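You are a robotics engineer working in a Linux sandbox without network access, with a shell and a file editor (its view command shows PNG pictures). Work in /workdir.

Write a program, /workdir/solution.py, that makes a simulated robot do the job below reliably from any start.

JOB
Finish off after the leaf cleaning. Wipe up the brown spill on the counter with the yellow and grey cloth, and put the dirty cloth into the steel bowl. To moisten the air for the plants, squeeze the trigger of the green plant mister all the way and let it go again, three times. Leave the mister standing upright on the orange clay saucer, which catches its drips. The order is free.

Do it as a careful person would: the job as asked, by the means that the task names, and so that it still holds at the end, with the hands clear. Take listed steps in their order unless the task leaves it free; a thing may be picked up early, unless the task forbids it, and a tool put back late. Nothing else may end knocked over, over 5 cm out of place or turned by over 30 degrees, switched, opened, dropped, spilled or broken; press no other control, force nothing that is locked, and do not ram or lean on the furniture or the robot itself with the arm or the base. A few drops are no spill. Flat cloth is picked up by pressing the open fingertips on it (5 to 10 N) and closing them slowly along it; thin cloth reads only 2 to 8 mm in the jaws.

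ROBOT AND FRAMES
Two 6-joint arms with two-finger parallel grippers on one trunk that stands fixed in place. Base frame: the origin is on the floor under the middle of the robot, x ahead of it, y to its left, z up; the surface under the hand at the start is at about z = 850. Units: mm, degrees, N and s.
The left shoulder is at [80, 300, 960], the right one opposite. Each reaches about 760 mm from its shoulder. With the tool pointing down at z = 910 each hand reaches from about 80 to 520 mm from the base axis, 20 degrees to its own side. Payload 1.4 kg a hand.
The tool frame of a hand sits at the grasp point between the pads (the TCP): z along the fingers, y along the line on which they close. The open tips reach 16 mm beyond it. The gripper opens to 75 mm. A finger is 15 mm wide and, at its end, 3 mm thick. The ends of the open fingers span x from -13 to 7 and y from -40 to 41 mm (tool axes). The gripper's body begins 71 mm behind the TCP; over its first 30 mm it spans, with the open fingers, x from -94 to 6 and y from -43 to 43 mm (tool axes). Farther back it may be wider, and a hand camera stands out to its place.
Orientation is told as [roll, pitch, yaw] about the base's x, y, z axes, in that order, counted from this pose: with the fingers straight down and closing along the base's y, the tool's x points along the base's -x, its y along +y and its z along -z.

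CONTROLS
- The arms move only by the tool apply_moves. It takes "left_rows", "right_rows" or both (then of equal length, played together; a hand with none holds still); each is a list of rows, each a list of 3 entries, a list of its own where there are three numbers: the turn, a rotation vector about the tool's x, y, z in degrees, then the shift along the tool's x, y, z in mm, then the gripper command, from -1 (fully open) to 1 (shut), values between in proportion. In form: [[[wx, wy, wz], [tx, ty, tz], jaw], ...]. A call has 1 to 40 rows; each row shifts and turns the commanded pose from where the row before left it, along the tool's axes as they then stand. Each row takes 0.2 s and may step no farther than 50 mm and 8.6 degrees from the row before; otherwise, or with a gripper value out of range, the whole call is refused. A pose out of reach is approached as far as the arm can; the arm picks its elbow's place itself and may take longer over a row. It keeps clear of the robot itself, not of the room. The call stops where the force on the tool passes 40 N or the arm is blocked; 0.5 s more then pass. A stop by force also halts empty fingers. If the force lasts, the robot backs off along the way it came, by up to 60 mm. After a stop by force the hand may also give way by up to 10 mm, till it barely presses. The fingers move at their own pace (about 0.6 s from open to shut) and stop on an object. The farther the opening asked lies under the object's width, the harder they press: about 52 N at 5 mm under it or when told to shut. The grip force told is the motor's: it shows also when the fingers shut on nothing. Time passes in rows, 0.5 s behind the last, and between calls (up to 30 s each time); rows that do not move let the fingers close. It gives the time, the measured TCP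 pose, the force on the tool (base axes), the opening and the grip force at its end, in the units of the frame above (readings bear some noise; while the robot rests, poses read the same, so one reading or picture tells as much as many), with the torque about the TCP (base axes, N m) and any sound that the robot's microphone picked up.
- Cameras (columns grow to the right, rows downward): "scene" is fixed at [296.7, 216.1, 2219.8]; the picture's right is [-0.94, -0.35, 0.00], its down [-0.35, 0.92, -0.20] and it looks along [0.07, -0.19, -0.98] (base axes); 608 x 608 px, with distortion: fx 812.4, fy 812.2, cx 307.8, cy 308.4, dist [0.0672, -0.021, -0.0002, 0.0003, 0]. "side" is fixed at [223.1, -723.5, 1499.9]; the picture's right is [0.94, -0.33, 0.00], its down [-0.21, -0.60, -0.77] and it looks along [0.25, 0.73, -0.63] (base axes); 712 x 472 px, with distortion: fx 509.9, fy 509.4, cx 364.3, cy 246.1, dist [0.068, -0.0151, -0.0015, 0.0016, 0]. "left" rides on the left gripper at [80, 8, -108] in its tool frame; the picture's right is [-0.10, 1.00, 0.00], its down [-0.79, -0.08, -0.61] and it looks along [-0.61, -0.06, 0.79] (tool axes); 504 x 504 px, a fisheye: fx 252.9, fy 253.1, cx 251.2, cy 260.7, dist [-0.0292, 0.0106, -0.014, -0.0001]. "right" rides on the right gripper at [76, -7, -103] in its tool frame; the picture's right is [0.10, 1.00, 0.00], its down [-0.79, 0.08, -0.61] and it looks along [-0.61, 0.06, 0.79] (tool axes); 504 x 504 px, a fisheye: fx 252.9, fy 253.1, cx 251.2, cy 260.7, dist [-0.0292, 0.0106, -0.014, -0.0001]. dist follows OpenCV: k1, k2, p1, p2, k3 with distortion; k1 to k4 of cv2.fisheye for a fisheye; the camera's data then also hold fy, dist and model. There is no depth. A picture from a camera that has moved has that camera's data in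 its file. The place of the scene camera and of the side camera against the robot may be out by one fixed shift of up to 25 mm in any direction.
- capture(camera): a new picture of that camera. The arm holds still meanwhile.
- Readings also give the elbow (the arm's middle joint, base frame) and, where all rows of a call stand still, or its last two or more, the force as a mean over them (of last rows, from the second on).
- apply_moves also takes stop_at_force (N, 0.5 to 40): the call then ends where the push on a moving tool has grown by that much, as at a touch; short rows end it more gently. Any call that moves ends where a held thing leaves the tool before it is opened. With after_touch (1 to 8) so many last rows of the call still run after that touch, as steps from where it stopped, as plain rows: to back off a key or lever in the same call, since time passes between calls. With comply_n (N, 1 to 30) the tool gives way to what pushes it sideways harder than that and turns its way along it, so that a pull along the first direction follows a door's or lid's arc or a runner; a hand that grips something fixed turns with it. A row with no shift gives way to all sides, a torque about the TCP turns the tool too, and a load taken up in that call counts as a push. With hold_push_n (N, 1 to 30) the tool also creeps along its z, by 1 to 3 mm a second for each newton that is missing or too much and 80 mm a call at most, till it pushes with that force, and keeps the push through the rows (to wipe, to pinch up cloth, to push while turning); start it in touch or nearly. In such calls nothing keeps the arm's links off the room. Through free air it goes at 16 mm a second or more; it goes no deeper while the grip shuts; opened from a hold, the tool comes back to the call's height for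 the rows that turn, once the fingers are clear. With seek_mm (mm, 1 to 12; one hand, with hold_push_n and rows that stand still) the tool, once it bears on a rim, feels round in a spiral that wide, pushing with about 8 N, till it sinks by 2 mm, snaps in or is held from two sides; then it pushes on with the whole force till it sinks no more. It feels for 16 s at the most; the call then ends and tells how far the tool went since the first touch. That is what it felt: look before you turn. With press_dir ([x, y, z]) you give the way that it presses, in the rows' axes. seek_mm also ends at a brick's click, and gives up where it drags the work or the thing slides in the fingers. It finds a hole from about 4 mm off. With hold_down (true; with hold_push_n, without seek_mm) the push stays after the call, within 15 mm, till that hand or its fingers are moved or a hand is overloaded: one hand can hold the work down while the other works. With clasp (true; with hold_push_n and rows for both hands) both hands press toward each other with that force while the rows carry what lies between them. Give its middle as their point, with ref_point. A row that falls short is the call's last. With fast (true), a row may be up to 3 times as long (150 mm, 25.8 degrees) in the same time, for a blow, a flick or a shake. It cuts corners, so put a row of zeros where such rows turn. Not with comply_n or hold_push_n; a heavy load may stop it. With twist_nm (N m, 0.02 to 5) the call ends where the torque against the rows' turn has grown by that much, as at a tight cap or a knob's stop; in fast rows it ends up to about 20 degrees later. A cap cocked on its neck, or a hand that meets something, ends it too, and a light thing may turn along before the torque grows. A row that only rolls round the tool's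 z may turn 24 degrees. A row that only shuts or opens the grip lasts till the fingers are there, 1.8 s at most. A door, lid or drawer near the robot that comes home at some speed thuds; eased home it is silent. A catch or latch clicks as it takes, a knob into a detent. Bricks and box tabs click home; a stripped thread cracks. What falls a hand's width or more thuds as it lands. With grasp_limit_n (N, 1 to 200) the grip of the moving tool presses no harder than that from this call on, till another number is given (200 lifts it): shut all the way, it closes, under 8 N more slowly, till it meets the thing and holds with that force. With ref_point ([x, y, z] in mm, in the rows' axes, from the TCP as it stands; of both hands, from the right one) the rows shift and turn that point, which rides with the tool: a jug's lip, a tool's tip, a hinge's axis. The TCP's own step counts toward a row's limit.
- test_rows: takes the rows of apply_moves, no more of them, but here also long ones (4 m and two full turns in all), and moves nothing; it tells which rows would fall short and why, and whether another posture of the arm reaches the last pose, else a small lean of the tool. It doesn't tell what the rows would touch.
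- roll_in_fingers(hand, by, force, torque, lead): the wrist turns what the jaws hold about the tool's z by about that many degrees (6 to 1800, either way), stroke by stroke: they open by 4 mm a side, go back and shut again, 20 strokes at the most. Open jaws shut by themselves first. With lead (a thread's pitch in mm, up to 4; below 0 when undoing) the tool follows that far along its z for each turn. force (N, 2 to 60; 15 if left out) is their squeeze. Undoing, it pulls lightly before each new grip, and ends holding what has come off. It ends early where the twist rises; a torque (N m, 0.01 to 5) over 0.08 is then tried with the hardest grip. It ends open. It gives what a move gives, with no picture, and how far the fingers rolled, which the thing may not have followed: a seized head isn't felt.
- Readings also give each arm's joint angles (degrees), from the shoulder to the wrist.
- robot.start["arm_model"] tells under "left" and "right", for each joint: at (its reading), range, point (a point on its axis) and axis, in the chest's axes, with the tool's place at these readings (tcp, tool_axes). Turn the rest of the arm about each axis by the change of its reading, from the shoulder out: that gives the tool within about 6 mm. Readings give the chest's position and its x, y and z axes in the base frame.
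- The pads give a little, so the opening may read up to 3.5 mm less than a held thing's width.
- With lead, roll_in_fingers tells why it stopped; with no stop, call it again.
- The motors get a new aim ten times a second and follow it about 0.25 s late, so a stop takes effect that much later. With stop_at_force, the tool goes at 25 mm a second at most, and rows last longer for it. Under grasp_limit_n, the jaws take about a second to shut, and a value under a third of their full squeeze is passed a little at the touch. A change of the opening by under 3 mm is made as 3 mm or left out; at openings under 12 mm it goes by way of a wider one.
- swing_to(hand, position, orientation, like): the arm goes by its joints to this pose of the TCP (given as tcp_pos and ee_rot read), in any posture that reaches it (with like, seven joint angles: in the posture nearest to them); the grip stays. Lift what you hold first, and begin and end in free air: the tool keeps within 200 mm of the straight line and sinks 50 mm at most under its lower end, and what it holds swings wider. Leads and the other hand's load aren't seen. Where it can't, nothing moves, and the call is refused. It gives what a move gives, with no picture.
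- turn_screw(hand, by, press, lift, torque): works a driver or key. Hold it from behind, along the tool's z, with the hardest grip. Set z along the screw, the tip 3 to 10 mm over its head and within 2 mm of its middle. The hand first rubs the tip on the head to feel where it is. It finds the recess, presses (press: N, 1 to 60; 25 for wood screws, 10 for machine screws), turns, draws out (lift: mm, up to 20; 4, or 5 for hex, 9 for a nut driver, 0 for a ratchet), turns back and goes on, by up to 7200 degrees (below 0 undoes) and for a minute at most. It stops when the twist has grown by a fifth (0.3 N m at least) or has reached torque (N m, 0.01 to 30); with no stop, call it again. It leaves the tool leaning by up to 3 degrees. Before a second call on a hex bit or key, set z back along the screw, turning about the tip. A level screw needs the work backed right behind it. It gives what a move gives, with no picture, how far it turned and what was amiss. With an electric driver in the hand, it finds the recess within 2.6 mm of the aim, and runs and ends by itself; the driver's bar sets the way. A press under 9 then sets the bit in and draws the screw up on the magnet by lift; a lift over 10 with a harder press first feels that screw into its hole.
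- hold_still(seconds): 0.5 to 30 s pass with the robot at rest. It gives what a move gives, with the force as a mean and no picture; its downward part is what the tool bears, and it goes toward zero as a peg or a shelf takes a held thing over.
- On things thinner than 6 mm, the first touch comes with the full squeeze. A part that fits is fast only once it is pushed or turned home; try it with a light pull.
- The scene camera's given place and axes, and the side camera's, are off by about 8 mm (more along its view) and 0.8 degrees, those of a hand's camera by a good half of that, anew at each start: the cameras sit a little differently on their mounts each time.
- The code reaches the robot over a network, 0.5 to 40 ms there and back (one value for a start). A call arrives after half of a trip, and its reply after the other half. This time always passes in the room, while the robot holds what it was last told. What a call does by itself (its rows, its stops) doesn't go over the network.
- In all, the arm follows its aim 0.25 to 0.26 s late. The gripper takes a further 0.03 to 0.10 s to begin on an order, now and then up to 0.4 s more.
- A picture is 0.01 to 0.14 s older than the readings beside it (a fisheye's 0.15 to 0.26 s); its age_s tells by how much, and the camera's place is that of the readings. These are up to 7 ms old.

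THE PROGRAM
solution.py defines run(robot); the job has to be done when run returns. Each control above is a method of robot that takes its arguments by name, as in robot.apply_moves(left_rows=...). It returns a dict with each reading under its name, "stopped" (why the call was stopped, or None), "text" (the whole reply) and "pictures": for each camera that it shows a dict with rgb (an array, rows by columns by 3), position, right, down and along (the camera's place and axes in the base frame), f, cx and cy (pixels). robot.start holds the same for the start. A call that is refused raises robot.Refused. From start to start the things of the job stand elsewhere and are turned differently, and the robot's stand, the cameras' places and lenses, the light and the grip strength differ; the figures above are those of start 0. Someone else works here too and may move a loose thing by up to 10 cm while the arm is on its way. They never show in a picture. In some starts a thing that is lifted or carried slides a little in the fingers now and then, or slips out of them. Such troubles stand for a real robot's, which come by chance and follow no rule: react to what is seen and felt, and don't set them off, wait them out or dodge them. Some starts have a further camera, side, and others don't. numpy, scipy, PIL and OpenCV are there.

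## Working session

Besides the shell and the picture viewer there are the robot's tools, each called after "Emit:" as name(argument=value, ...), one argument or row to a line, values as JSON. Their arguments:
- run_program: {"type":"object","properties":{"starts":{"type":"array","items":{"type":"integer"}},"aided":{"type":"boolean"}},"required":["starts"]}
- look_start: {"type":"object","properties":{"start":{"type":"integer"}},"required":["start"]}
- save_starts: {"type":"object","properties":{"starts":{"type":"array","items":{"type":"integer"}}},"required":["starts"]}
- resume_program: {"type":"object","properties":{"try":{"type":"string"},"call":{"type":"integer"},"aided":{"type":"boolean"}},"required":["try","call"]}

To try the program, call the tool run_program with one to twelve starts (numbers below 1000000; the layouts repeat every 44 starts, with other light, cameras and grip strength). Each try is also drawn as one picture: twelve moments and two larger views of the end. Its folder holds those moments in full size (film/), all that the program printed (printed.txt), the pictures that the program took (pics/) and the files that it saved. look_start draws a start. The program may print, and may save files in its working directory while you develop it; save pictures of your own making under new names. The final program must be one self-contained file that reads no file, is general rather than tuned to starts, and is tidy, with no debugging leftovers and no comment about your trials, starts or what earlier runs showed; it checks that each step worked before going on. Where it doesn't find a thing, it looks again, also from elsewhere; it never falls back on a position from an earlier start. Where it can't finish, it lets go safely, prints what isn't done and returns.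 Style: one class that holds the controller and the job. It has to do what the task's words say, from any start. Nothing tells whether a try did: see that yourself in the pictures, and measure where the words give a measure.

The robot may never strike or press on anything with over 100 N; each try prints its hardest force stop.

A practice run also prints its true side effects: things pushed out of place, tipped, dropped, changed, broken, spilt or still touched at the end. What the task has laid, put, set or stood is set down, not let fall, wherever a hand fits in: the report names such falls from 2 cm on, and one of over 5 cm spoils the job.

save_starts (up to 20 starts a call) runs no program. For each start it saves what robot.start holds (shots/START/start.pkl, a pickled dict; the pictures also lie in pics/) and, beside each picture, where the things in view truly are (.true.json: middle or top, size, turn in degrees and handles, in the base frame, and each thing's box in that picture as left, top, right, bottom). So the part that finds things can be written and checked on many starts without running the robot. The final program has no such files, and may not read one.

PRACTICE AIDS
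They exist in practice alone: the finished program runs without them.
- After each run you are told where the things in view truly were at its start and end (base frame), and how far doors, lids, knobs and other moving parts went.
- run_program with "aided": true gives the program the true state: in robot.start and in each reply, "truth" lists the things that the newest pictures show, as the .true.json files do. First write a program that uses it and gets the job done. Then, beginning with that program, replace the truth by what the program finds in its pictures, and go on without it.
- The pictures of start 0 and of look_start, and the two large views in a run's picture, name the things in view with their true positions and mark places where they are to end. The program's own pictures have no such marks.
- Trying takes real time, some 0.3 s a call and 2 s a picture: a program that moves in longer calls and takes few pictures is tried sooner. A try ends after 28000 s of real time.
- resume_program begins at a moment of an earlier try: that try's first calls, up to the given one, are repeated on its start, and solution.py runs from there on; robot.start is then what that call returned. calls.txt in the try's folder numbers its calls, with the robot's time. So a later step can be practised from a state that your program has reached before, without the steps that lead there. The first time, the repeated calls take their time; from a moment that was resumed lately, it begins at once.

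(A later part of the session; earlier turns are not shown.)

View /workdir/dev/m.png

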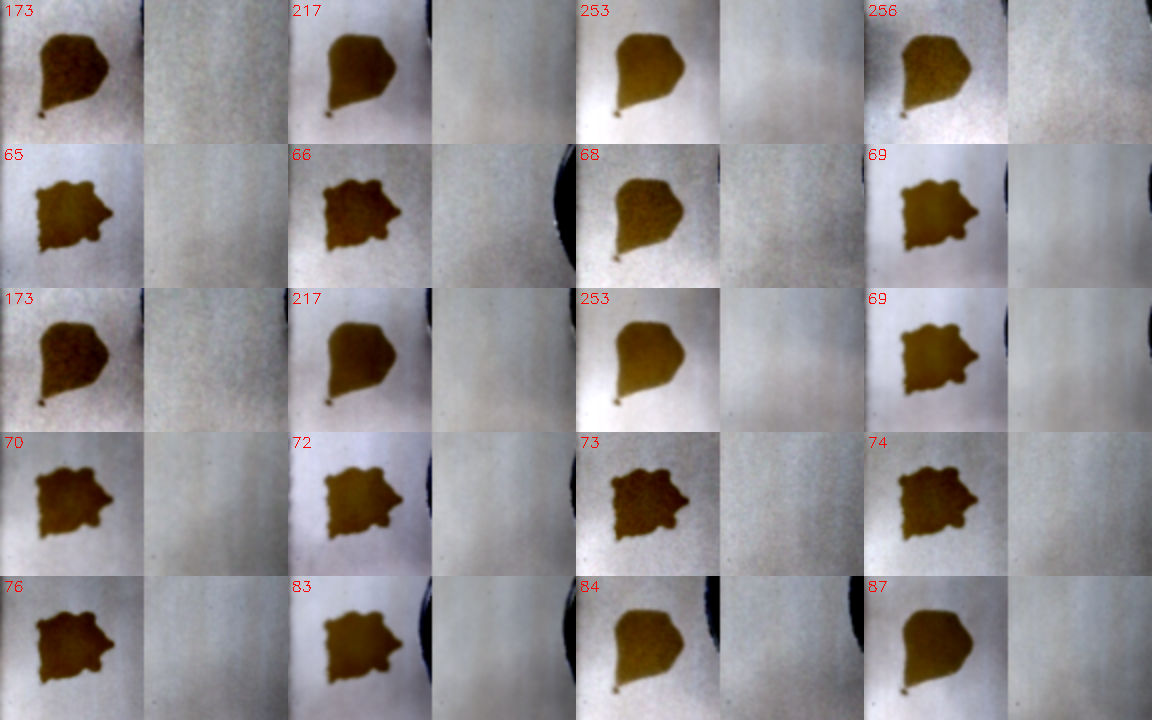

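Emit:
run_program(
  starts=[108,77,79,80,81,82,85,86],
  aided=true,
)

```text
start 108: the program ran to its end; ended at 205 s after 148 calls; force stops 0; side effects: none; picture: runs/028_start108/film.png
truly, at the start (base frame, mm): microfibre cloth middle [457.0, 140.0, 856.0], its own corners [[582.0, 62.0, 853.0], [598.0, 129.0, 858.0], [346.0, 79.0, 859.0], [323.0, 67.0, 854.0]], 57% lying open; steel mixing bowl middle [521.0, -265.0, 912.0], turned 88.0 degrees; trigger of the mister middle [660.0, 29.0, 1030.0], turned to -0.0 degrees (shut 0.0, open 20.0); plant mister middle [660.0, -10.0, 931.0], turned -90.0 degrees; plant saucer middle [772.0, -268.0, 864.0], turned 163.0 degrees; mid-height leaf at the front of the middle plant middle [543.0, 401.0, 1011.0], turned to 0.0 degrees (shut 0.0, open 55.0); wilted leaf middle [608.0, 370.0, 975.0], turned -90.0 degrees; largest low leaf at the front of the middle plant middle [560.0, 436.0, 988.0], turned to 0.0 degrees (shut 0.0, open 55.0); second largest low leaf at the front of the middle middle [578.0, 463.0, 982.0], turned to -0.0 degrees (shut 0.0, open 55.0); mid-height leaf at the front right of the middle p middle [624.0, 360.0, 1004.0], turned to 0.3 degrees (shut 0.0, open 55.0); stalk of the mid-height leaf at the front of the m middle [595.0, 429.0, 1003.0], turned to 0.1 degrees (shut 0.0, open -45.0); stalk of the largest low leaf at the front of the  middle [602.0, 438.0, 979.0], turned to 0.0 degrees (shut 0.0, open -45.0); low leaf at the front right of the left plant middle [380.0, 559.0, 952.0], turned to 0.5 degrees (shut 0.0, open 55.0); smallest low leaf at the front of the middle plant middle [621.0, 420.0, 984.0], turned to 0.0 degrees (shut 0.0, open 55.0); stalk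 of the second largest low leaf at the front  middle [611.0, 451.0, 977.0], turned to -0.0 degrees (shut 0.0, open -45.0); stalk of the mid-height leaf at the front right of middle [635.0, 401.0, 989.0], turned to 0.0 degrees (shut 0.0, open -45.0)
truly, at the end (base frame, mm): microfibre cloth middle [496.0, -260.0, 888.0], its own corners [[472.0, -304.0, 866.0], [477.0, -280.0, 860.0], [477.0, -183.0, 901.0], [444.0, -232.0, 889.0]], 18% lying open; steel mixing bowl middle [521.0, -265.0, 912.0], turned 88.0 degrees; trigger of the mister middle [740.0, -241.0, 1038.0], turned to -0.0 degrees (shut 0.0, open 20.0); plant mister middle [767.0, -269.0, 939.0], turned -46.0 degrees; plant saucer middle [772.0, -268.0, 864.0], turned 164.0 degrees; dark leaf of the left plant middle [501.0, 513.0, 1040.0], turned to 0.8 degrees (shut 0.0, open 55.0); low leaf at the front right of the left plant middle [380.0, 559.0, 952.0], turned to 0.5 degrees (shut 0.0, open 55.0); mid-height leaf at the front of the middle plant middle [543.0, 401.0, 1011.0], turned to 0.0 degrees (shut 0.0, open 55.0); smaller high leaf at the front of the left plant middle [386.0, 633.0, 1077.0], turned to 0.1 degrees (shut 0.0, open 55.0); high leaf at the front of the middle plant middle [569.0, 471.0, 1029.0], turned to 0.1 degrees (shut 0.0, open 55.0); wilted leaf middle [608.0, 370.0, 975.0], turned -90.0 degrees; stalk of the mid-height leaf at the front of the m middle [595.0, 429.0, 1003.0], turned to 0.1 degrees (shut 0.0, open -45.0); larger high leaf at the front of the left plant middle [472.0, 638.0, 1076.0], turned to 0.3 degrees (shut 0.0, open 55.0); stalk of the high leaf at the front of the middle  middle [609.0, 454.0, 1004.0], turned to 0.0 degrees (shut 0.0, open -45.0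); mid-height leaf at the front right of the middle p middle [624.0, 360.0, 1004.0], turned to 0.3 degrees (shut 0.0, open 55.0); stalk of the smaller high leaf at the front of the middle [476.0, 643.0, 1037.0], turned to 0.1 degrees (shut 0.0, open -45.0)
truly, parts that move: trigger of the mister turns from 0 (shut) to 20 (open) degrees: -0 at the start, -0 to 20 on the way, -0 at the end; mid-height leaf at the front of the middle plant turns from 0 (shut) to 55 (open) degrees: 0 at the start, 0 to 0 on the way, 0 at the end; largest low leaf at the front of the middle plant turns from 0 (shut) to 55 (open) degrees: 0 at the start, 0 to 0 on the way, 0 at the end; second largest low leaf at the front of the middle turns from 0 (shut) to 55 (open) degrees: -0 at the start, -0 to -0 on the way, -0 at the end; mid-height leaf at the front right of the middle p turns from 0 (shut) to 55 (open) degrees: 0.3 at the start, 0.3 to 0.3 on the way, 0.3 at the end; stalk of the mid-height leaf at the front of the m turns from 0 (shut) to -45 (open) degrees: 0.1 at the start, 0.1 to 0.1 on the way, 0.1 at the end; stalk of the largest low leaf at the front of the  turns from 0 (shut) to -45 (open) degrees: 0 at the start, 0 to 0 on the way, 0 at the end; low leaf at the front right of the left plant turns from 0 (shut) to 55 (open) degrees: 0.5 at the start, 0.5 to 0.5 on the way, 0.5 at the end
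calls 148 t 204.6 cpu 15 clicks 3 stops [] reach [] heard []

start 77: the program ran to its end; ended at 206 s after 145 calls; force stops 0; side effects: none; picture: runs/028_start77/film.png
truly, at the start (base frame, mm): microfibre cloth middle [457.0, 190.0, 856.0], its own corners [[582.0, 112.0, 853.0], [598.0, 179.0, 858.0], [346.0, 129.0, 859.0], [323.0, 117.0, 854.0]], 57% lying open; steel mixing bowl middle [538.0, -197.0, 912.0], turned 95.0 degrees; trigger of the mister middle [660.0, 79.0, 1030.0], turned to -0.0 degrees (shut 0.0, open 20.0); plant mister middle [660.0, 40.0, 931.0], turned -90.0 degrees; plant saucer middle [817.0, -205.0, 864.0], turned 114.0 degrees; mid-height leaf at the front of the middle plant middle [543.0, 451.0, 1011.0], turned to 0.0 degrees (shut 0.0, open 55.0); wilted leaf middle [608.0, 420.0, 975.0], turned -90.0 degrees; largest low leaf at the front of the middle plant middle [560.0, 486.0, 988.0], turned to 0.0 degrees (shut 0.0, open 55.0); mid-height leaf at the front right of the middle p middle [624.0, 410.0, 1004.0], turned to 0.3 degrees (shut 0.0, open 55.0); long leaf of the back plant middle [630.0, 280.0, 1054.0], turned to 0.4 degrees (shut 0.0, open 55.0); stalk of the mid-height leaf at the front of the m middle [595.0, 479.0, 1003.0], turned to 0.1 degrees (shut 0.0, open -45.0); stalk of the largest low leaf at the front of the  middle [602.0, 488.0, 979.0], turned to 0.0 degrees (shut 0.0, open -45.0); second largest low leaf at the front of the middle middle [578.0, 513.0, 982.0], turned to -0.0 degrees (shut 0.0, open 55.0); smallest low leaf at the front of the middle plant middle [621.0, 470.0, 984.0], turned to 0.0 degrees (shut 0.0, open 55.0); stalk of the mid-height leaf at the front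 right of middle [635.0, 451.0, 989.0], turned to 0.0 degrees (shut 0.0, open -45.0); stalk of the smallest low leaf at the front of the middle [631.0, 478.0, 973.0], turned to -0.0 degrees (shut 0.0, open 45.0)
truly, at the end (base frame, mm): microfibre cloth middle [550.0, -189.0, 883.0], its own corners [[535.0, -243.0, 858.0], [539.0, -201.0, 857.0], [516.0, -166.0, 857.0], [484.0, -197.0, 856.0]], 19% lying open; steel mixing bowl middle [539.0, -196.0, 912.0], turned 94.0 degrees; trigger of the mister middle [777.0, -179.0, 1038.0], turned to -0.0 degrees (shut 0.0, open 20.0); plant mister middle [801.0, -209.0, 939.0], turned -51.0 degrees; plant saucer middle [817.0, -205.0, 864.0], turned 115.0 degrees; mid-height leaf at the front of the middle plant middle [543.0, 451.0, 1011.0], turned to 0.0 degrees (shut 0.0, open 55.0); dark leaf of the left plant middle [501.0, 563.0, 1040.0], turned to 0.8 degrees (shut 0.0, open 55.0); low leaf at the front right of the left plant middle [380.0, 609.0, 952.0], turned to 0.5 degrees (shut 0.0, open 55.0); largest low leaf at the front of the middle plant middle [560.0, 486.0, 988.0], turned to 0.0 degrees (shut 0.0, open 55.0); mid-height leaf at the front right of the left pla middle [439.0, 631.0, 1027.0], turned to 0.0 degrees (shut 0.0, open 55.0); high leaf at the front of the middle plant middle [569.0, 521.0, 1029.0], turned to 0.1 degrees (shut 0.0, open 55.0); wilted leaf middle [608.0, 420.0, 975.0], turned -90.0 degrees; stalk of the mid-height leaf at the front of the m middle [595.0, 479.0, 1003.0], turned to 0.1 degrees (shut 0.0, open -45.0); second largest low leaf at the front of the middle middle [578.0, 513.0, 982.0], turned to -0.0 degrees (shut 0.0, open 55.0); smaller high leaf at the front of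 the left plant middle [386.0, 683.0, 1077.0], turned to 0.1 degrees (shut 0.0, open 55.0); mid-height leaf at the front right of the middle p middle [624.0, 410.0, 1004.0], turned to 0.3 degrees (shut 0.0, open 55.0)
truly, parts that move: trigger of the mister turns from 0 (shut) to 20 (open) degrees: -0 at the start, -0 to 20 on the way, -0 at the end; mid-height leaf at the front of the middle plant turns from 0 (shut) to 55 (open) degrees: 0 at the start, 0 to 0 on the way, 0 at the end; largest low leaf at the front of the middle plant turns from 0 (shut) to 55 (open) degrees: 0 at the start, 0 to 0 on the way, 0 at the end; mid-height leaf at the front right of the middle p turns from 0 (shut) to 55 (open) degrees: 0.3 at the start, 0.3 to 0.3 on the way, 0.3 at the end; long leaf of the back plant turns from 0 (shut) to 55 (open) degrees: 0.4 at the start, 0.4 to 0.4 on the way, 0.4 at the end; stalk of the mid-height leaf at the front of the m turns from 0 (shut) to -45 (open) degrees: 0.1 at the start, 0.1 to 0.1 on the way, 0.1 at the end; stalk of the largest low leaf at the front of the  turns from 0 (shut) to -45 (open) degrees: 0 at the start, 0 to 0 on the way, 0 at the end; second largest low leaf at the front of the middle turns from 0 (shut) to 55 (open) degrees: -0 at the start, -0 to -0 on the way, -0 at the end
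calls 145 t 205.7 cpu 16 clicks 3 stops [] reach [] heard []

start 79: the program ran to its end; ended at 246 s after 198 calls; force stops 0; side effects: none; picture: runs/028_start79/film.png
truly, at the start (base frame, mm): microfibre cloth middle [507.0, 240.0, 856.0], its own corners [[632.0, 162.0, 853.0], [648.0, 229.0, 858.0], [396.0, 179.0, 859.0], [373.0, 167.0, 854.0]], 57% lying open; steel mixing bowl middle [511.0, -161.0, 912.0], turned -179.0 degrees; trigger of the mister middle [710.0, 129.0, 1030.0], turned to -0.0 degrees (shut 0.0, open 20.0); plant mister middle [710.0, 90.0, 931.0], turned -90.0 degrees; plant saucer middle [783.0, -198.0, 864.0], turned 22.0 degrees; mid-height leaf at the front of the middle plant middle [593.0, 501.0, 1011.0], turned to 0.0 degrees (shut 0.0, open 55.0); wilted leaf middle [658.0, 470.0, 975.0], turned -90.0 degrees; long leaf of the back plant middle [680.0, 330.0, 1054.0], turned to 0.4 degrees (shut 0.0, open 55.0); largest low leaf at the front of the middle plant middle [610.0, 536.0, 988.0], turned to 0.0 degrees (shut 0.0, open 55.0); mid-height leaf at the front right of the middle p middle [674.0, 460.0, 1004.0], turned to 0.3 degrees (shut 0.0, open 55.0); stalk of the mid-height leaf at the front of the m middle [645.0, 529.0, 1003.0], turned to 0.1 degrees (shut 0.0, open -45.0); stalk of the largest low leaf at the front of the  middle [652.0, 538.0, 979.0], turned to 0.0 degrees (shut 0.0, open -45.0); second largest low leaf at the front of the middle middle [628.0, 563.0, 982.0], turned to -0.0 degrees (shut 0.0, open 55.0); smallest low leaf at the front of the middle plant middle [671.0, 520.0, 984.0], turned to 0.0 degrees (shut 0.0, open 55.0); stalk of the mid-height leaf at the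 front right of middle [685.0, 501.0, 989.0], turned to 0.0 degrees (shut 0.0, open -45.0); low leaf at the front right of the left plant middle [430.0, 659.0, 952.0], turned to 0.5 degrees (shut 0.0, open 55.0)
truly, at the end (base frame, mm): microfibre cloth middle [528.0, -146.0, 884.0], its own corners [[478.0, -193.0, 857.0], [531.0, -207.0, 863.0], [470.0, -151.0, 871.0], [461.0, -146.0, 860.0]], 19% lying open; steel mixing bowl middle [511.0, -161.0, 912.0], turned -179.0 degrees; trigger of the mister middle [765.0, -168.0, 1038.0], turned to -0.0 degrees (shut 0.0, open 20.0); plant mister middle [780.0, -204.0, 939.0], turned -69.0 degrees; plant saucer middle [783.0, -198.0, 864.0], turned 22.0 degrees; mid-height leaf at the front of the middle plant middle [593.0, 501.0, 1011.0], turned to 0.0 degrees (shut 0.0, open 55.0); low leaf at the front right of the left plant middle [430.0, 659.0, 952.0], turned to 0.5 degrees (shut 0.0, open 55.0); dark leaf of the left plant middle [551.0, 613.0, 1040.0], turned to 0.8 degrees (shut 0.0, open 55.0); wilted leaf middle [658.0, 470.0, 975.0], turned -90.0 degrees; mid-height leaf at the front right of the left pla middle [489.0, 681.0, 1027.0], turned to 0.0 degrees (shut 0.0, open 55.0); long leaf of the back plant middle [680.0, 330.0, 1054.0], turned to 0.4 degrees (shut 0.0, open 55.0); high leaf at the front of the middle plant middle [619.0, 571.0, 1029.0], turned to 0.1 degrees (shut 0.0, open 55.0); stalk of the mid-height leaf at the front of the m middle [645.0, 529.0, 1003.0], turned to 0.1 degrees (shut 0.0, open -45.0); mid-height leaf at the front right of the middle p middle [674.0, 460.0, 1004.0], turned to 0.3 degrees (shut 0.0, open 55.0); second largest low leaf at the front of the middle middle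 [628.0, 563.0, 982.0], turned to -0.0 degrees (shut 0.0, open 55.0); smaller high leaf at the front of the left plant middle [436.0, 733.0, 1077.0], turned to 0.1 degrees (shut 0.0, open 55.0)
truly, parts that move: trigger of the mister turns from 0 (shut) to 20 (open) degrees: -0 at the start, -0 to 20 on the way, -0 at the end; mid-height leaf at the front of the middle plant turns from 0 (shut) to 55 (open) degrees: 0 at the start, 0 to 0 on the way, 0 at the end; long leaf of the back plant turns from 0 (shut) to 55 (open) degrees: 0.4 at the start, 0.4 to 0.4 on the way, 0.4 at the end; largest low leaf at the front of the middle plant turns from 0 (shut) to 55 (open) degrees: 0 at the start, 0 to 0 on the way, 0 at the end; mid-height leaf at the front right of the middle p turns from 0 (shut) to 55 (open) degrees: 0.3 at the start, 0.3 to 0.3 on the way, 0.3 at the end; stalk of the mid-height leaf at the front of the m turns from 0 (shut) to -45 (open) degrees: 0.1 at the start, 0.1 to 0.1 on the way, 0.1 at the end; stalk of the largest low leaf at the front of the  turns from 0 (shut) to -45 (open) degrees: 0 at the start, 0 to 0 on the way, 0 at the end; second largest low leaf at the front of the middle turns from 0 (shut) to 55 (open) degrees: -0 at the start, -0 to -0 on the way, -0 at the end
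calls 198 t 245.4 cpu 27 clicks 3 stops [] reach [] heard []

start 80: the program ran to its end; ended at 211 s after 161 calls; force stops 0; side effects: none; picture: runs/028_start80/film.png
truly, at the start (base frame, mm): microfibre cloth middle [457.0, 240.0, 856.0], its own corners [[582.0, 162.0, 853.0], [598.0, 229.0, 858.0], [346.0, 179.0, 859.0], [323.0, 167.0, 854.0]], 57% lying open; steel mixing bowl middle [509.0, -156.0, 912.0], turned 5.0 degrees; trigger of the mister middle [660.0, 129.0, 1030.0], turned to -0.0 degrees (shut 0.0, open 20.0); plant mister middle [660.0, 90.0, 931.0], turned -90.0 degrees; plant saucer middle [793.0, -109.0, 864.0], turned -9.0 degrees; wilted leaf middle [608.0, 470.0, 975.0], turned -90.0 degrees; mid-height leaf at the front of the middle plant middle [543.0, 501.0, 1011.0], turned to 0.0 degrees (shut 0.0, open 55.0); long leaf of the back plant middle [630.0, 330.0, 1054.0], turned to 0.4 degrees (shut 0.0, open 55.0); mid-height leaf at the front right of the middle p middle [624.0, 460.0, 1004.0], turned to 0.3 degrees (shut 0.0, open 55.0); largest low leaf at the front of the middle plant middle [560.0, 536.0, 988.0], turned to 0.0 degrees (shut 0.0, open 55.0); stalk of the mid-height leaf at the front of the m middle [595.0, 529.0, 1003.0], turned to 0.1 degrees (shut 0.0, open -45.0); stalk of the mid-height leaf at the front right of middle [635.0, 501.0, 989.0], turned to 0.0 degrees (shut 0.0, open -45.0); stalk of the largest low leaf at the front of the  middle [602.0, 538.0, 979.0], turned to 0.0 degrees (shut 0.0, open -45.0); smallest low leaf at the front of the middle plant middle [621.0, 520.0, 984.0], turned to 0.0 degrees (shut 0.0, open 55.0); low leaf at the front right of the back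 plant middle [720.0, 258.0, 923.0], turned to 0.0 degrees (shut 0.0, open 55.0); larger mid-height leaf at the front left of the ba middle [672.0, 420.0, 1028.0], turned to 0.1 degrees (shut 0.0, open 55.0)
truly, at the end (base frame, mm): microfibre cloth middle [530.0, -148.0, 888.0], its own corners [[466.0, -180.0, 857.0], [513.0, -180.0, 857.0], [471.0, -134.0, 871.0], [476.0, -144.0, 869.0]], 18% lying open; steel mixing bowl middle [509.0, -156.0, 912.0], turned 5.0 degrees; trigger of the mister middle [749.0, -89.0, 1038.0], turned to -0.0 degrees (shut 0.0, open 20.0); plant mister middle [777.0, -116.0, 939.0], turned -44.0 degrees; plant saucer middle [793.0, -109.0, 864.0], turned -9.0 degrees; mid-height leaf at the front of the middle plant middle [543.0, 501.0, 1011.0], turned to 0.0 degrees (shut 0.0, open 55.0); dark leaf of the left plant middle [501.0, 613.0, 1040.0], turned to 0.8 degrees (shut 0.0, open 55.0); wilted leaf middle [608.0, 470.0, 975.0], turned -90.0 degrees; long leaf of the back plant middle [630.0, 330.0, 1054.0], turned to 0.4 degrees (shut 0.0, open 55.0); low leaf at the front right of the left plant middle [380.0, 659.0, 952.0], turned to 0.5 degrees (shut 0.0, open 55.0); high leaf at the front of the middle plant middle [569.0, 571.0, 1029.0], turned to 0.1 degrees (shut 0.0, open 55.0); mid-height leaf at the front right of the middle p middle [624.0, 460.0, 1004.0], turned to 0.3 degrees (shut 0.0, open 55.0); stalk of the mid-height leaf at the front of the m middle [595.0, 529.0, 1003.0], turned to 0.1 degrees (shut 0.0, open -45.0); mid-height leaf at the front right of the left pla middle [439.0, 681.0, 1027.0], turned to 0.0 degrees (shut 0.0, open 55.0); second largest low leaf at the front of the middle middle [578.0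, 563.0, 982.0], turned to -0.0 degrees (shut 0.0, open 55.0); stalk of the largest low leaf at the front of the  middle [602.0, 538.0, 979.0], turned to 0.0 degrees (shut 0.0, open -45.0)
truly, parts that move: trigger of the mister turns from 0 (shut) to 20 (open) degrees: -0 at the start, -0 to 20 on the way, -0 at the end; mid-height leaf at the front of the middle plant turns from 0 (shut) to 55 (open) degrees: 0 at the start, 0 to 0 on the way, 0 at the end; long leaf of the back plant turns from 0 (shut) to 55 (open) degrees: 0.4 at the start, 0.4 to 0.4 on the way, 0.4 at the end; mid-height leaf at the front right of the middle p turns from 0 (shut) to 55 (open) degrees: 0.3 at the start, 0.3 to 0.3 on the way, 0.3 at the end; largest low leaf at the front of the middle plant turns from 0 (shut) to 55 (open) degrees: 0 at the start, 0 to 0 on the way, 0 at the end; stalk of the mid-height leaf at the front of the m turns from 0 (shut) to -45 (open) degrees: 0.1 at the start, 0.1 to 0.1 on the way, 0.1 at the end; stalk of the mid-height leaf at the front right of turns from 0 (shut) to -45 (open) degrees: 0 at the start, 0 to 0 on the way, 0 at the end; stalk of the largest low leaf at the front of the  turns from 0 (shut) to -45 (open) degrees: 0 at the start, 0 to 0 on the way, 0 at the end
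calls 161 t 211.1 cpu 17 clicks 3 stops [] reach [] heard []

start 81: the program ran to its end; ended at 228 s after 167 calls; force stops 0; side effects: none; picture: runs/028_start81/film.png
truly, at the start (base frame, mm): microfibre cloth middle [457.0, 140.0, 856.0], its own corners [[582.0, 62.0, 853.0], [598.0, 129.0, 858.0], [346.0, 79.0, 859.0], [323.0, 67.0, 854.0]], 57% lying open; steel mixing bowl middle [513.0, -261.0, 912.0], turned -14.0 degrees; trigger of the mister middle [660.0, 29.0, 1030.0], turned to -0.0 degrees (shut 0.0, open 20.0); plant mister middle [660.0, -10.0, 931.0], turned -90.0 degrees; plant saucer middle [778.0, -254.0, 864.0], turned 84.0 degrees; mid-height leaf at the front of the middle plant middle [543.0, 401.0, 1011.0], turned to 0.0 degrees (shut 0.0, open 55.0); wilted leaf middle [608.0, 370.0, 975.0], turned -90.0 degrees; largest low leaf at the front of the middle plant middle [560.0, 436.0, 988.0], turned to 0.0 degrees (shut 0.0, open 55.0); second largest low leaf at the front of the middle middle [578.0, 463.0, 982.0], turned to -0.0 degrees (shut 0.0, open 55.0); mid-height leaf at the front right of the middle p middle [624.0, 360.0, 1004.0], turned to 0.3 degrees (shut 0.0, open 55.0); stalk of the mid-height leaf at the front of the m middle [595.0, 429.0, 1003.0], turned to 0.1 degrees (shut 0.0, open -45.0); stalk of the largest low leaf at the front of the  middle [602.0, 438.0, 979.0], turned to 0.0 degrees (shut 0.0, open -45.0); low leaf at the front right of the left plant middle [380.0, 559.0, 952.0], turned to 0.5 degrees (shut 0.0, open 55.0); smallest low leaf at the front of the middle plant middle [621.0, 420.0, 984.0], turned to 0.0 degrees (shut 0.0, open 55.0); stalk of the mid-height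 leaf at the front right of middle [635.0, 401.0, 989.0], turned to 0.0 degrees (shut 0.0, open -45.0); stalk of the smallest low leaf at the front of the middle [631.0, 428.0, 973.0], turned to -0.0 degrees (shut 0.0, open 45.0)
truly, at the end (base frame, mm): microfibre cloth middle [535.0, -258.0, 883.0], its own corners [[460.0, -296.0, 875.0], [509.0, -291.0, 857.0], [481.0, -241.0, 857.0], [461.0, -264.0, 864.0]], 19% lying open; steel mixing bowl middle [522.0, -261.0, 912.0], turned -2.0 degrees; trigger of the mister middle [776.0, -199.0, 1038.0], turned to -0.0 degrees (shut 0.0, open 20.0); plant mister middle [767.0, -237.0, 939.0], turned -103.0 degrees; plant saucer middle [778.0, -254.0, 864.0], turned 84.0 degrees; low leaf at the front right of the left plant middle [380.0, 559.0, 952.0], turned to 0.5 degrees (shut 0.0, open 55.0); dark leaf of the left plant middle [501.0, 513.0, 1040.0], turned to 0.8 degrees (shut 0.0, open 55.0); mid-height leaf at the front of the middle plant middle [543.0, 401.0, 1011.0], turned to 0.0 degrees (shut 0.0, open 55.0); mid-height leaf at the front right of the left pla middle [439.0, 581.0, 1027.0], turned to 0.0 degrees (shut 0.0, open 55.0); smaller high leaf at the front of the left plant middle [386.0, 633.0, 1077.0], turned to 0.1 degrees (shut 0.0, open 55.0); high leaf at the front of the middle plant middle [569.0, 471.0, 1029.0], turned to 0.1 degrees (shut 0.0, open 55.0); wilted leaf middle [608.0, 370.0, 975.0], turned -90.0 degrees; stalk of the mid-height leaf at the front of the m middle [595.0, 429.0, 1003.0], turned to 0.1 degrees (shut 0.0, open -45.0); larger high leaf at the front of the left plant middle [472.0, 638.0, 1076.0], turned to 0.3 degrees (shut 0.0, open 55.0); stalk of the high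 leaf at the front of the middle  middle [609.0, 454.0, 1004.0], turned to 0.0 degrees (shut 0.0, open -45.0); mid-height leaf at the front right of the middle p middle [624.0, 360.0, 1004.0], turned to 0.3 degrees (shut 0.0, open 55.0)
truly, parts that move: trigger of the mister turns from 0 (shut) to 20 (open) degrees: -0 at the start, -0 to 20 on the way, -0 at the end; mid-height leaf at the front of the middle plant turns from 0 (shut) to 55 (open) degrees: 0 at the start, 0 to 0 on the way, 0 at the end; largest low leaf at the front of the middle plant turns from 0 (shut) to 55 (open) degrees: 0 at the start, 0 to 0 on the way, 0 at the end; second largest low leaf at the front of the middle turns from 0 (shut) to 55 (open) degrees: -0 at the start, -0 to -0 on the way, -0 at the end; mid-height leaf at the front right of the middle p turns from 0 (shut) to 55 (open) degrees: 0.3 at the start, 0.3 to 0.3 on the way, 0.3 at the end; stalk of the mid-height leaf at the front of the m turns from 0 (shut) to -45 (open) degrees: 0.1 at the start, 0.1 to 0.1 on the way, 0.1 at the end; stalk of the largest low leaf at the front of the  turns from 0 (shut) to -45 (open) degrees: 0 at the start, 0 to 0 on the way, 0 at the end; low leaf at the front right of the left plant turns from 0 (shut) to 55 (open) degrees: 0.5 at the start, 0.5 to 0.5 on the way, 0.5 at the end
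calls 167 t 227.2 cpu 18 clicks 3 stops [] reach [] heard []

start 82: the program ran to its end; ended at 208 s after 165 calls; force stops 0; side effects: none; picture: runs/028_start82/film.png
truly, at the start (base frame, mm): microfibre cloth middle [457.0, 90.0, 856.0], its own corners [[582.0, 12.0, 853.0], [598.0, 79.0, 858.0], [346.0, 29.0, 859.0], [323.0, 17.0, 854.0]], 57% lying open; steel mixing bowl middle [546.0, -319.0, 912.0], turned 88.0 degrees; trigger of the mister middle [660.0, -21.0, 1030.0], turned to -0.0 degrees (shut 0.0, open 20.0); plant mister middle [660.0, -60.0, 931.0], turned -90.0 degrees; plant saucer middle [826.0, -244.0, 864.0], turned -62.0 degrees; mid-height leaf at the front of the middle plant middle [543.0, 351.0, 1011.0], turned to 0.0 degrees (shut 0.0, open 55.0); largest low leaf at the front of the middle plant middle [560.0, 386.0, 988.0], turned to 0.0 degrees (shut 0.0, open 55.0); wilted leaf middle [608.0, 320.0, 975.0], turned -90.0 degrees; low leaf at the front right of the left plant middle [380.0, 509.0, 952.0], turned to 0.5 degrees (shut 0.0, open 55.0); second largest low leaf at the front of the middle middle [578.0, 413.0, 982.0], turned to -0.0 degrees (shut 0.0, open 55.0); stalk of the largest low leaf at the front of the  middle [602.0, 388.0, 979.0], turned to 0.0 degrees (shut 0.0, open -45.0); stalk of the mid-height leaf at the front of the m middle [595.0, 379.0, 1003.0], turned to 0.1 degrees (shut 0.0, open -45.0); dark leaf of the left plant middle [501.0, 463.0, 1040.0], turned to 0.8 degrees (shut 0.0, open 55.0); smallest low leaf at the front of the middle plant middle [621.0, 370.0, 984.0], turned to 0.0 degrees (shut 0.0, open 55.0); stalk of the second largest low leaf at the front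  middle [611.0, 401.0, 977.0], turned to -0.0 degrees (shut 0.0, open -45.0); mid-height leaf at the front right of the middle p middle [624.0, 310.0, 1004.0], turned to 0.3 degrees (shut 0.0, open 55.0)
truly, at the end (base frame, mm): microfibre cloth middle [524.0, -318.0, 888.0], its own corners [[502.0, -349.0, 857.0], [509.0, -371.0, 887.0], [490.0, -305.0, 868.0], [513.0, -330.0, 857.0]], 17% lying open; steel mixing bowl middle [546.0, -319.0, 912.0], turned 88.0 degrees; trigger of the mister middle [818.0, -201.0, 1038.0], turned to -0.0 degrees (shut 0.0, open 20.0); plant mister middle [815.0, -240.0, 939.0], turned -94.0 degrees; plant saucer middle [826.0, -244.0, 864.0], turned -62.0 degrees; low leaf at the front right of the left plant middle [380.0, 509.0, 952.0], turned to 0.5 degrees (shut 0.0, open 55.0); dark leaf of the left plant middle [501.0, 463.0, 1040.0], turned to 0.8 degrees (shut 0.0, open 55.0); mid-height leaf at the front of the middle plant middle [543.0, 351.0, 1011.0], turned to 0.0 degrees (shut 0.0, open 55.0); largest low leaf at the front of the middle plant middle [560.0, 386.0, 988.0], turned to 0.0 degrees (shut 0.0, open 55.0); high leaf at the front of the middle plant middle [569.0, 421.0, 1029.0], turned to 0.1 degrees (shut 0.0, open 55.0); second largest low leaf at the front of the middle middle [578.0, 413.0, 982.0], turned to -0.0 degrees (shut 0.0, open 55.0); stalk of the mid-height leaf at the front of the m middle [595.0, 379.0, 1003.0], turned to 0.1 degrees (shut 0.0, open -45.0); wilted leaf middle [608.0, 320.0, 975.0], turned -90.0 degrees; stalk of the high leaf at the front of the middle  middle [609.0, 404.0, 1004.0], turned to 0.0 degrees (shut 0.0, open -45.0); stalk of the largest low leaf at the front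 of the  middle [602.0, 388.0, 979.0], turned to 0.0 degrees (shut 0.0, open -45.0); high leaf at the front left of the middle plant middle [622.0, 410.0, 1027.0], turned to 0.0 degrees (shut 0.0, open 55.0)
truly, parts that move: trigger of the mister turns from 0 (shut) to 20 (open) degrees: -0 at the start, -0 to 20 on the way, -0 at the end; mid-height leaf at the front of the middle plant turns from 0 (shut) to 55 (open) degrees: 0 at the start, 0 to 0 on the way, 0 at the end; largest low leaf at the front of the middle plant turns from 0 (shut) to 55 (open) degrees: 0 at the start, 0 to 0 on the way, 0 at the end; low leaf at the front right of the left plant turns from 0 (shut) to 55 (open) degrees: 0.5 at the start, 0.5 to 0.5 on the way, 0.5 at the end; second largest low leaf at the front of the middle turns from 0 (shut) to 55 (open) degrees: -0 at the start, -0 to -0 on the way, -0 at the end; stalk of the largest low leaf at the front of the  turns from 0 (shut) to -45 (open) degrees: 0 at the start, 0 to 0 on the way, 0 at the end; stalk of the mid-height leaf at the front of the m turns from 0 (shut) to -45 (open) degrees: 0.1 at the start, 0.1 to 0.1 on the way, 0.1 at the end; dark leaf of the left plant turns from 0 (shut) to 55 (open) degrees: 0.8 at the start, 0.8 to 0.8 on the way, 0.8 at the end
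calls 165 t 207.6 cpu 17 clicks 3 stops [] reach [] heard []

start 85: the program ran to its end; ended at 266 s after 209 calls; force stops 0; side effects: none; picture: runs/028_start85/film.png
truly, at the start (base frame, mm): microfibre cloth middle [507.0, 190.0, 856.0], its own corners [[632.0, 112.0, 853.0], [648.0, 179.0, 858.0], [396.0, 129.0, 859.0], [373.0, 117.0, 854.0]], 57% lying open; steel mixing bowl middle [526.0, -189.0, 912.0], turned -92.0 degrees; trigger of the mister middle [710.0, 79.0, 1030.0], turned to -0.0 degrees (shut 0.0, open 20.0); plant mister middle [710.0, 40.0, 931.0], turned -90.0 degrees; plant saucer middle [827.0, -181.0, 864.0], turned 72.0 degrees; mid-height leaf at the front of the middle plant middle [593.0, 451.0, 1011.0], turned to 0.0 degrees (shut 0.0, open 55.0); wilted leaf middle [658.0, 420.0, 975.0], turned -90.0 degrees; largest low leaf at the front of the middle plant middle [610.0, 486.0, 988.0], turned to 0.0 degrees (shut 0.0, open 55.0); low leaf at the front right of the left plant middle [430.0, 609.0, 952.0], turned to 0.5 degrees (shut 0.0, open 55.0); mid-height leaf at the front right of the middle p middle [674.0, 410.0, 1004.0], turned to 0.3 degrees (shut 0.0, open 55.0); stalk of the mid-height leaf at the front of the m middle [645.0, 479.0, 1003.0], turned to 0.1 degrees (shut 0.0, open -45.0); long leaf of the back plant middle [680.0, 280.0, 1054.0], turned to 0.4 degrees (shut 0.0, open 55.0); second largest low leaf at the front of the middle middle [628.0, 513.0, 982.0], turned to -0.0 degrees (shut 0.0, open 55.0); stalk of the largest low leaf at the front of the  middle [652.0, 488.0, 979.0], turned to 0.0 degrees (shut 0.0, open -45.0); smallest low leaf at the front of the middle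 plant middle [671.0, 470.0, 984.0], turned to 0.0 degrees (shut 0.0, open 55.0); stalk of the mid-height leaf at the front right of middle [685.0, 451.0, 989.0], turned to 0.0 degrees (shut 0.0, open -45.0)
truly, at the end (base frame, mm): microfibre cloth middle [502.0, -202.0, 882.0], its own corners [[461.0, -185.0, 860.0], [505.0, -259.0, 866.0], [435.0, -219.0, 888.0], [457.0, -186.0, 856.0]], 19% lying open; steel mixing bowl middle [504.0, -198.0, 912.0], turned -122.0 degrees; trigger of the mister middle [781.0, -154.0, 1038.0], turned to -0.0 degrees (shut 0.0, open 20.0); plant mister middle [800.0, -188.0, 939.0], turned -60.0 degrees; plant saucer middle [827.0, -181.0, 864.0], turned 72.0 degrees; low leaf at the front right of the left plant middle [430.0, 609.0, 952.0], turned to 0.5 degrees (shut 0.0, open 55.0); mid-height leaf at the front of the middle plant middle [593.0, 451.0, 1011.0], turned to 0.0 degrees (shut 0.0, open 55.0); dark leaf of the left plant middle [551.0, 563.0, 1040.0], turned to 0.8 degrees (shut 0.0, open 55.0); mid-height leaf at the front right of the left pla middle [489.0, 631.0, 1027.0], turned to 0.0 degrees (shut 0.0, open 55.0); smaller high leaf at the front of the left plant middle [436.0, 683.0, 1077.0], turned to 0.1 degrees (shut 0.0, open 55.0); high leaf at the front of the middle plant middle [619.0, 521.0, 1029.0], turned to 0.1 degrees (shut 0.0, open 55.0); wilted leaf middle [658.0, 420.0, 975.0], turned -90.0 degrees; stalk of the mid-height leaf at the front of the m middle [645.0, 479.0, 1003.0], turned to 0.1 degrees (shut 0.0, open -45.0); second largest low leaf at the front of the middle middle [628.0, 513.0, 982.0], turned to -0.0 degrees (shut 0.0, open 55.0); mid-height leaf at the front right of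 the middle p middle [674.0, 410.0, 1004.0], turned to 0.3 degrees (shut 0.0, open 55.0); stalk of the largest low leaf at the front of the  middle [652.0, 488.0, 979.0], turned to 0.0 degrees (shut 0.0, open -45.0)
truly, parts that move: trigger of the mister turns from 0 (shut) to 20 (open) degrees: -0 at the start, -0 to 20 on the way, -0 at the end; mid-height leaf at the front of the middle plant turns from 0 (shut) to 55 (open) degrees: 0 at the start, 0 to 0 on the way, 0 at the end; largest low leaf at the front of the middle plant turns from 0 (shut) to 55 (open) degrees: 0 at the start, 0 to 0 on the way, 0 at the end; low leaf at the front right of the left plant turns from 0 (shut) to 55 (open) degrees: 0.5 at the start, 0.5 to 0.5 on the way, 0.5 at the end; mid-height leaf at the front right of the middle p turns from 0 (shut) to 55 (open) degrees: 0.3 at the start, 0.3 to 0.3 on the way, 0.3 at the end; stalk of the mid-height leaf at the front of the m turns from 0 (shut) to -45 (open) degrees: 0.1 at the start, 0.1 to 0.1 on the way, 0.1 at the end; long leaf of the back plant turns from 0 (shut) to 55 (open) degrees: 0.4 at the start, 0.4 to 0.4 on the way, 0.4 at the end; second largest low leaf at the front of the middle turns from 0 (shut) to 55 (open) degrees: -0 at the start, -0 to -0 on the way, -0 at the end
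calls 209 t 265.9 cpu 36 clicks 3 stops [] reach [] heard []

start 86: the program ran to its end; ended at 251 s after 210 calls; force stops 0; side effects: none; picture: runs/028_start86/film.png
truly, at the start (base frame, mm): microfibre cloth middle [507.0, 240.0, 856.0], its own corners [[632.0, 162.0, 853.0], [648.0, 229.0, 858.0], [396.0, 179.0, 859.0], [373.0, 167.0, 854.0]], 57% lying open; steel mixing bowl middle [509.0, -160.0, 912.0], turned 166.0 degrees; trigger of the mister middle [710.0, 129.0, 1030.0], turned to -0.0 degrees (shut 0.0, open 20.0); plant mister middle [710.0, 90.0, 931.0], turned -90.0 degrees; plant saucer middle [794.0, -164.0, 864.0], turned 42.0 degrees; mid-height leaf at the front of the middle plant middle [593.0, 501.0, 1011.0], turned to 0.0 degrees (shut 0.0, open 55.0); wilted leaf middle [658.0, 470.0, 975.0], turned -90.0 degrees; long leaf of the back plant middle [680.0, 330.0, 1054.0], turned to 0.4 degrees (shut 0.0, open 55.0); largest low leaf at the front of the middle plant middle [610.0, 536.0, 988.0], turned to 0.0 degrees (shut 0.0, open 55.0); mid-height leaf at the front right of the middle p middle [674.0, 460.0, 1004.0], turned to 0.3 degrees (shut 0.0, open 55.0); stalk of the mid-height leaf at the front of the m middle [645.0, 529.0, 1003.0], turned to 0.1 degrees (shut 0.0, open -45.0); stalk of the largest low leaf at the front of the  middle [652.0, 538.0, 979.0], turned to 0.0 degrees (shut 0.0, open -45.0); second largest low leaf at the front of the middle middle [628.0, 563.0, 982.0], turned to -0.0 degrees (shut 0.0, open 55.0); smallest low leaf at the front of the middle plant middle [671.0, 520.0, 984.0], turned to 0.0 degrees (shut 0.0, open 55.0); low leaf at the front right of the left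 plant middle [430.0, 659.0, 952.0], turned to 0.5 degrees (shut 0.0, open 55.0); stalk of the mid-height leaf at the front right of middle [685.0, 501.0, 989.0], turned to 0.0 degrees (shut 0.0, open -45.0)
truly, at the end (base frame, mm): microfibre cloth middle [512.0, -152.0, 881.0], its own corners [[471.0, -175.0, 857.0], [515.0, -223.0, 868.0], [443.0, -158.0, 897.0], [440.0, -155.0, 875.0]], 21% lying open; steel mixing bowl middle [509.0, -160.0, 912.0], turned 166.0 degrees; trigger of the mister middle [772.0, -131.0, 1038.0], turned to -0.0 degrees (shut 0.0, open 20.0); plant mister middle [791.0, -166.0, 939.0], turned -62.0 degrees; plant saucer middle [794.0, -164.0, 864.0], turned 42.0 degrees; mid-height leaf at the front of the middle plant middle [593.0, 501.0, 1011.0], turned to 0.0 degrees (shut 0.0, open 55.0); low leaf at the front right of the left plant middle [430.0, 659.0, 952.0], turned to 0.5 degrees (shut 0.0, open 55.0); dark leaf of the left plant middle [551.0, 613.0, 1040.0], turned to 0.8 degrees (shut 0.0, open 55.0); largest low leaf at the front of the middle plant middle [610.0, 536.0, 988.0], turned to 0.0 degrees (shut 0.0, open 55.0); wilted leaf middle [658.0, 470.0, 975.0], turned -90.0 degrees; mid-height leaf at the front right of the left pla middle [489.0, 681.0, 1027.0], turned to 0.0 degrees (shut 0.0, open 55.0); long leaf of the back plant middle [680.0, 330.0, 1054.0], turned to 0.4 degrees (shut 0.0, open 55.0); high leaf at the front of the middle plant middle [619.0, 571.0, 1029.0], turned to 0.1 degrees (shut 0.0, open 55.0); stalk of the mid-height leaf at the front of the m middle [645.0, 529.0, 1003.0], turned to 0.1 degrees (shut 0.0, open -45.0); mid-height leaf at the front right of the middle p middle [674.0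, 460.0, 1004.0], turned to 0.3 degrees (shut 0.0, open 55.0); smaller high leaf at the front of the left plant middle [436.0, 733.0, 1077.0], turned to 0.1 degrees (shut 0.0, open 55.0)
truly, parts that move: trigger of the mister turns from 0 (shut) to 20 (open) degrees: -0 at the start, -0 to 20 on the way, -0 at the end; mid-height leaf at the front of the middle plant turns from 0 (shut) to 55 (open) degrees: 0 at the start, 0 to 0 on the way, 0 at the end; long leaf of the back plant turns from 0 (shut) to 55 (open) degrees: 0.4 at the start, 0.4 to 0.4 on the way, 0.4 at the end; largest low leaf at the front of the middle plant turns from 0 (shut) to 55 (open) degrees: 0 at the start, 0 to 0 on the way, 0 at the end; mid-height leaf at the front right of the middle p turns from 0 (shut) to 55 (open) degrees: 0.3 at the start, 0.3 to 0.3 on the way, 0.3 at the end; stalk of the mid-height leaf at the front of the m turns from 0 (shut) to -45 (open) degrees: 0.1 at the start, 0.1 to 0.1 on the way, 0.1 at the end; stalk of the largest low leaf at the front of the  turns from 0 (shut) to -45 (open) degrees: 0 at the start, 0 to 0 on the way, 0 at the end; second largest low leaf at the front of the middle turns from 0 (shut) to 55 (open) degrees: -0 at the start, -0 to -0 on the way, -0 at the end
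calls 210 t 250.4 cpu 25 clicks 3 stops [(164, 'stopped in row 10 (left hand):')] reach [] heard []
```

```bash
cd /workdir && python dev/sm.py 028; sed -n '/plan /,/plan_wipe/p' runs/028_start85/notes.txt | grep -v shifts | cut -c1-210 | tail -42
```

```text
028_start108 calls 148 approaches 2 lifts 1 pinches 2
028_start77 calls 145 approaches 2 lifts 1 pinches 2
028_start79 calls 198 approaches 3 lifts 2 pinches 2
028_start80 calls 161 approaches 2 lifts 1 pinches 2
028_start81 calls 167 approaches 2 lifts 1 pinches 2
   #108 let_go_mister g bowl [ 514. -260.  914.  -14.] -> [ 518. -254.  918.  -14.] 8
   #111 let_go_mister g bowl [ 518. -254.  918.  -14.] -> [ 522. -261.  912.   -2.] 0
028_start82 calls 165 approaches 2 lifts 1 pinches 2
028_start85 calls 209 approaches 4 lifts 2 pinches 2
   #152 let_go_mister g bowl [ 526. -189.  912.  -92.] -> [ 523. -191.  912.  -96.] 0
   #153 on_saucer g bowl [ 523. -191.  912.  -96.] -> [ 504. -198.  912. -122.] 0
028_start86 calls 210 approaches 3 lifts 2 pinches 2
   #164 pinch_cloth stopped in row 10 (left hand): the held thing left the tool; the commanded pose is now the measured one
   head 0.81 [-1.5 -1.1  0. ]
   stances [(30, array([0, 0, 0]))]
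#88 carry_way left -> ((0 0 0) ([ 707.9   45.5 1048. ]/[ 0.5 90.   0.2] [ 696.3   38.1 1048. ]/[ 0.6 90.   0.2] [ 695.1   37.4 1048. ]/[ 0.6 90.   0.2] [ 681.7   30.  1040. ]/[ 0.4 90.   0.4]))
#92 fit 17 l 0.98 foot [679.4  29.7 894.5] rot [ 0.1  0.  -1.4] edge [ -0.2  -0.8 163.6] op 28.4 true [681.0, 22.0, 974.0] yaw -90.0 tilt 0 trig -0.0
   head 0.82 [1.4 1.1 0. ]
   over [0 0 0] 27 [ 0.9  0.5 -0.5] 1 lag 53
   too high by [-0.2  0.3 -0.8]
#101 fit 18 l 0.98 foot [680.1  32.2 849.1] rot [ 0.6 -0.5  0.2] edge [  0.4  -2.5 164. ] op 46.4 true [680.0, 23.0, 931.0] yaw -90.0 tilt 0 trig -0.0
   way out 38 -3 90 [41. 41. 41. 41. 41. 45. 49. 51. 53. 58. 65. 65. 69.]
#102 let_go_mister left -> None
#104 on_saucer -> False
   plan left [  30.   30. -513.]
   plan left [  30.   30. -511.]
   plan right [30. 30.  2.]
   plan right [30. 30. -5.]
#113 fit 19 r 0.96 foot [674.2  28.  849.9] rot [ 0.  -0.1  0.8] edge [  3.9 114.5 173.5] op 75.0 true [679.0, 23.0, 931.0] yaw -90.0 tilt 0 trig -0.0
   slant [ 3.2 -0.3]
#116 fit 20 r 1.00 foot [678.6  28.7 851.4] rot [ 0.1  0.1 -0.4] edge [ -2.   63.  166.4] op 46.0 true [679.0, 23.0, 931.0] yaw -90.0 tilt 0 trig -0.0
   slant [ 3.4 -0.1]
#119 fit 21 r 1.00 foot [677.5  28.4 850.7] rot [ 0.1  0.3 -0.1] edge [ -1.2  31.1 166.9] op 46.0 true [679.0, 23.0, 931.0] yaw -90.0 tilt 0 trig -0.0
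   slant [3.7 0.1]
#120 approach_mister right -> True
   place (0.0, 166.0, -6.0)
#127 fit 22 r 0.98 foot [678.4  27.7 851.5] rot [-0.  -0.2  0.1] edge [  1.2  -1.  163.8] op 46.0 true [680.0, 22.0, 931.0] yaw -88.0 tilt 0 trig -0.0
#127 enclose_mister right -> True
#130 fit 23 r 1.00 foot [678.7  27.8 850.3] rot [-0.5  0.1  1.4] edge [ -0.2  -0.7 164.6] op 28.4 true [680.0, 23.0, 931.0] yaw -88.0 tilt 0 trig -0.0
   slant [ 3.9 -0.3]
#132 lift_mister right -> True
#134 fit 24 r 1.00 foot [677.7  27.3 896.5] rot [ 0.2 -0.   1.5] edge [ -0.2  -0.6 164.6] op 28.4 true [677.0, 21.0, 975.0] yaw -88.0 tilt 1 trig -0.0
   head 0.76 [-2.1  2.6  0. ]
   stances [(-1, array([28., 13., 12.])), (-5, array([18., 13., 12.])), (-12, array([-12.,  13.,  12.]))]
#135 carry_way right -> ((28.4 13 12) ([ 689.3   10.5 1049.4]/[-2.3 94.9  3.3] [ 755.4  -49.5 1052.7]/[-2.6 82.5  4.3] [ 788.2 -139.2 1054.6]/[-7.4 81.4  9.9] [ 777.2 -191.1 1042.3]/[-20.1  81.9  23.8]))
#143 fit 25 r 0.98 foot [ 806.5 -179.5  910.9] rot [  2.5 -12.6  29.9] edge [ -0.1  -0.9 164.6] op 28.2 true [785.0, -197.0, 990.0] yaw -60.0 tilt 12 trig -0.0
   head 0.59 [-0.5 -2.2  0. ]
   over [28. 13. 12.] -7 [ 0.5 -2.9 11.1] 3 lag 40
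   too high by [ 1.  -0.4 -1.9]
#151 fit 26 r 0.99 foot [ 819.  -176.1  857.4] rot [ 0.6 -0.8 28.9] edge [ -0.7  32.9 170.3] op 46.2 true [800.0, -188.0, 939.0] yaw -60.0 tilt 0 trig -0.0
   way out 30 29 110 [-4.  9. 14. 14. 14. 18. 22. 20. 17. 16. 16. 18. 22.]
#152 let_go_mister right -> None
#154 on_saucer -> True
#154 attempt -> None
#155 plan_wipe left -> (20.0 35 -90 [486.2 140.  870. ])
```

```bash
cd /workdir && sed -n '/lift_mister/,/plan_wipe/p' runs/028_start81/notes.txt | grep -v shifts | cut -c1-210 | tail -32
```

```text
#74 lift_mister right -> True
#76 fit 16 r 1.00 foot [654.7 -24.  895.5] rot [0.2 0.  8. ] edge [ -0.    2.1 164.1] op 28.1 true [663.0, -12.0, 974.0] yaw -83.0 tilt 0 trig -0.0
   head 0.87 [1.3 1.4 0. ]
   stances [(21, array([43.,  5.,  3.])), (13, array([-37.,   5.,   3.]))]
#77 carry_way right -> ((-36.9 5 3) ([ 666.5  -46.1 1048.5]/[ 9.1 94.9 -8.4] [ 708.3 -136.2 1048.5]/[ 20.5  93.6 -18.8] [ 732.8 -217.2 1050. ]/[ 29.2  88.5 -28.3] [ 750.9 -265.6 1040.2]/[ 29.6  88.7 -28.5]))
#85 fit 17 r 0.97 foot [ 727.9 -271.5  885.7] rot [ -2.7   7.4 -27.3] edge [ -0.7   4.  183.1] op 30.4 true [744.0, -255.0, 966.0] yaw -113.0 tilt 9 trig -0.0
   head 0.44 [ 1.9 -6.7  0. ]
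   over [-37.   5.   3.] 18 [ -7.5  -3.8 -12.1] 8 lag 27
#91 fit 18 r 0.97 foot [ 748.  -261.4  895.6] rot [  0.4   3.4 -23. ] edge [ -0.7   5.7 184.2] op 30.8 true [759.0, -251.0, 975.0] yaw -111.0 tilt 5 trig -0.0
   head 0.60 [  0.7 -10.    0. ]
   over [-37.   2.   0.] 6 [-5.6 -3.1  1.2] 6 lag 23
#97 fit 19 r 1.00 foot [ 762.5 -270.   888.2] rot [  0.1   0.9 -22.4] edge [ -0.4   6.  184.3] op 30.8 true [769.0, -248.0, 967.0] yaw -111.0 tilt 2 trig -0.0
   head 0.67 [-0.2  3.4  0. ]
   over [-37.   2.   0.] 4 [ 0.2  3.7 -6.1] 4 lag 45
   too high by [-0.1 -0.1  0.3]
#106 fit 20 r 0.99 foot [ 764.8 -270.1  858.9] rot [ -1.1   0.3 -22.7] edge [ -2.    3.6 182.6] op 46.4 true [772.0, -247.0, 940.0] yaw -111.0 tilt 1 trig -0.0
#110 fit 21 r 0.98 foot [ 764.3 -268.8  857.6] rot [ -1.2  -0.3 -24.1] edge [ -2.5   1.4 166.1] op 46.4 true [770.0, -246.0, 939.0] yaw -113.0 tilt 0 trig -0.0
   way out 8 -13 100 [ -9.  -9.  -9. -10. -10.  -8.  -5.  -1.   3.  11.  30.  33.  36.]
#111 let_go_mister right -> None
#113 on_saucer -> True
#113 attempt -> None
#114 plan_wipe left -> (28.3 35 -90 [425.  75. 870.])
```

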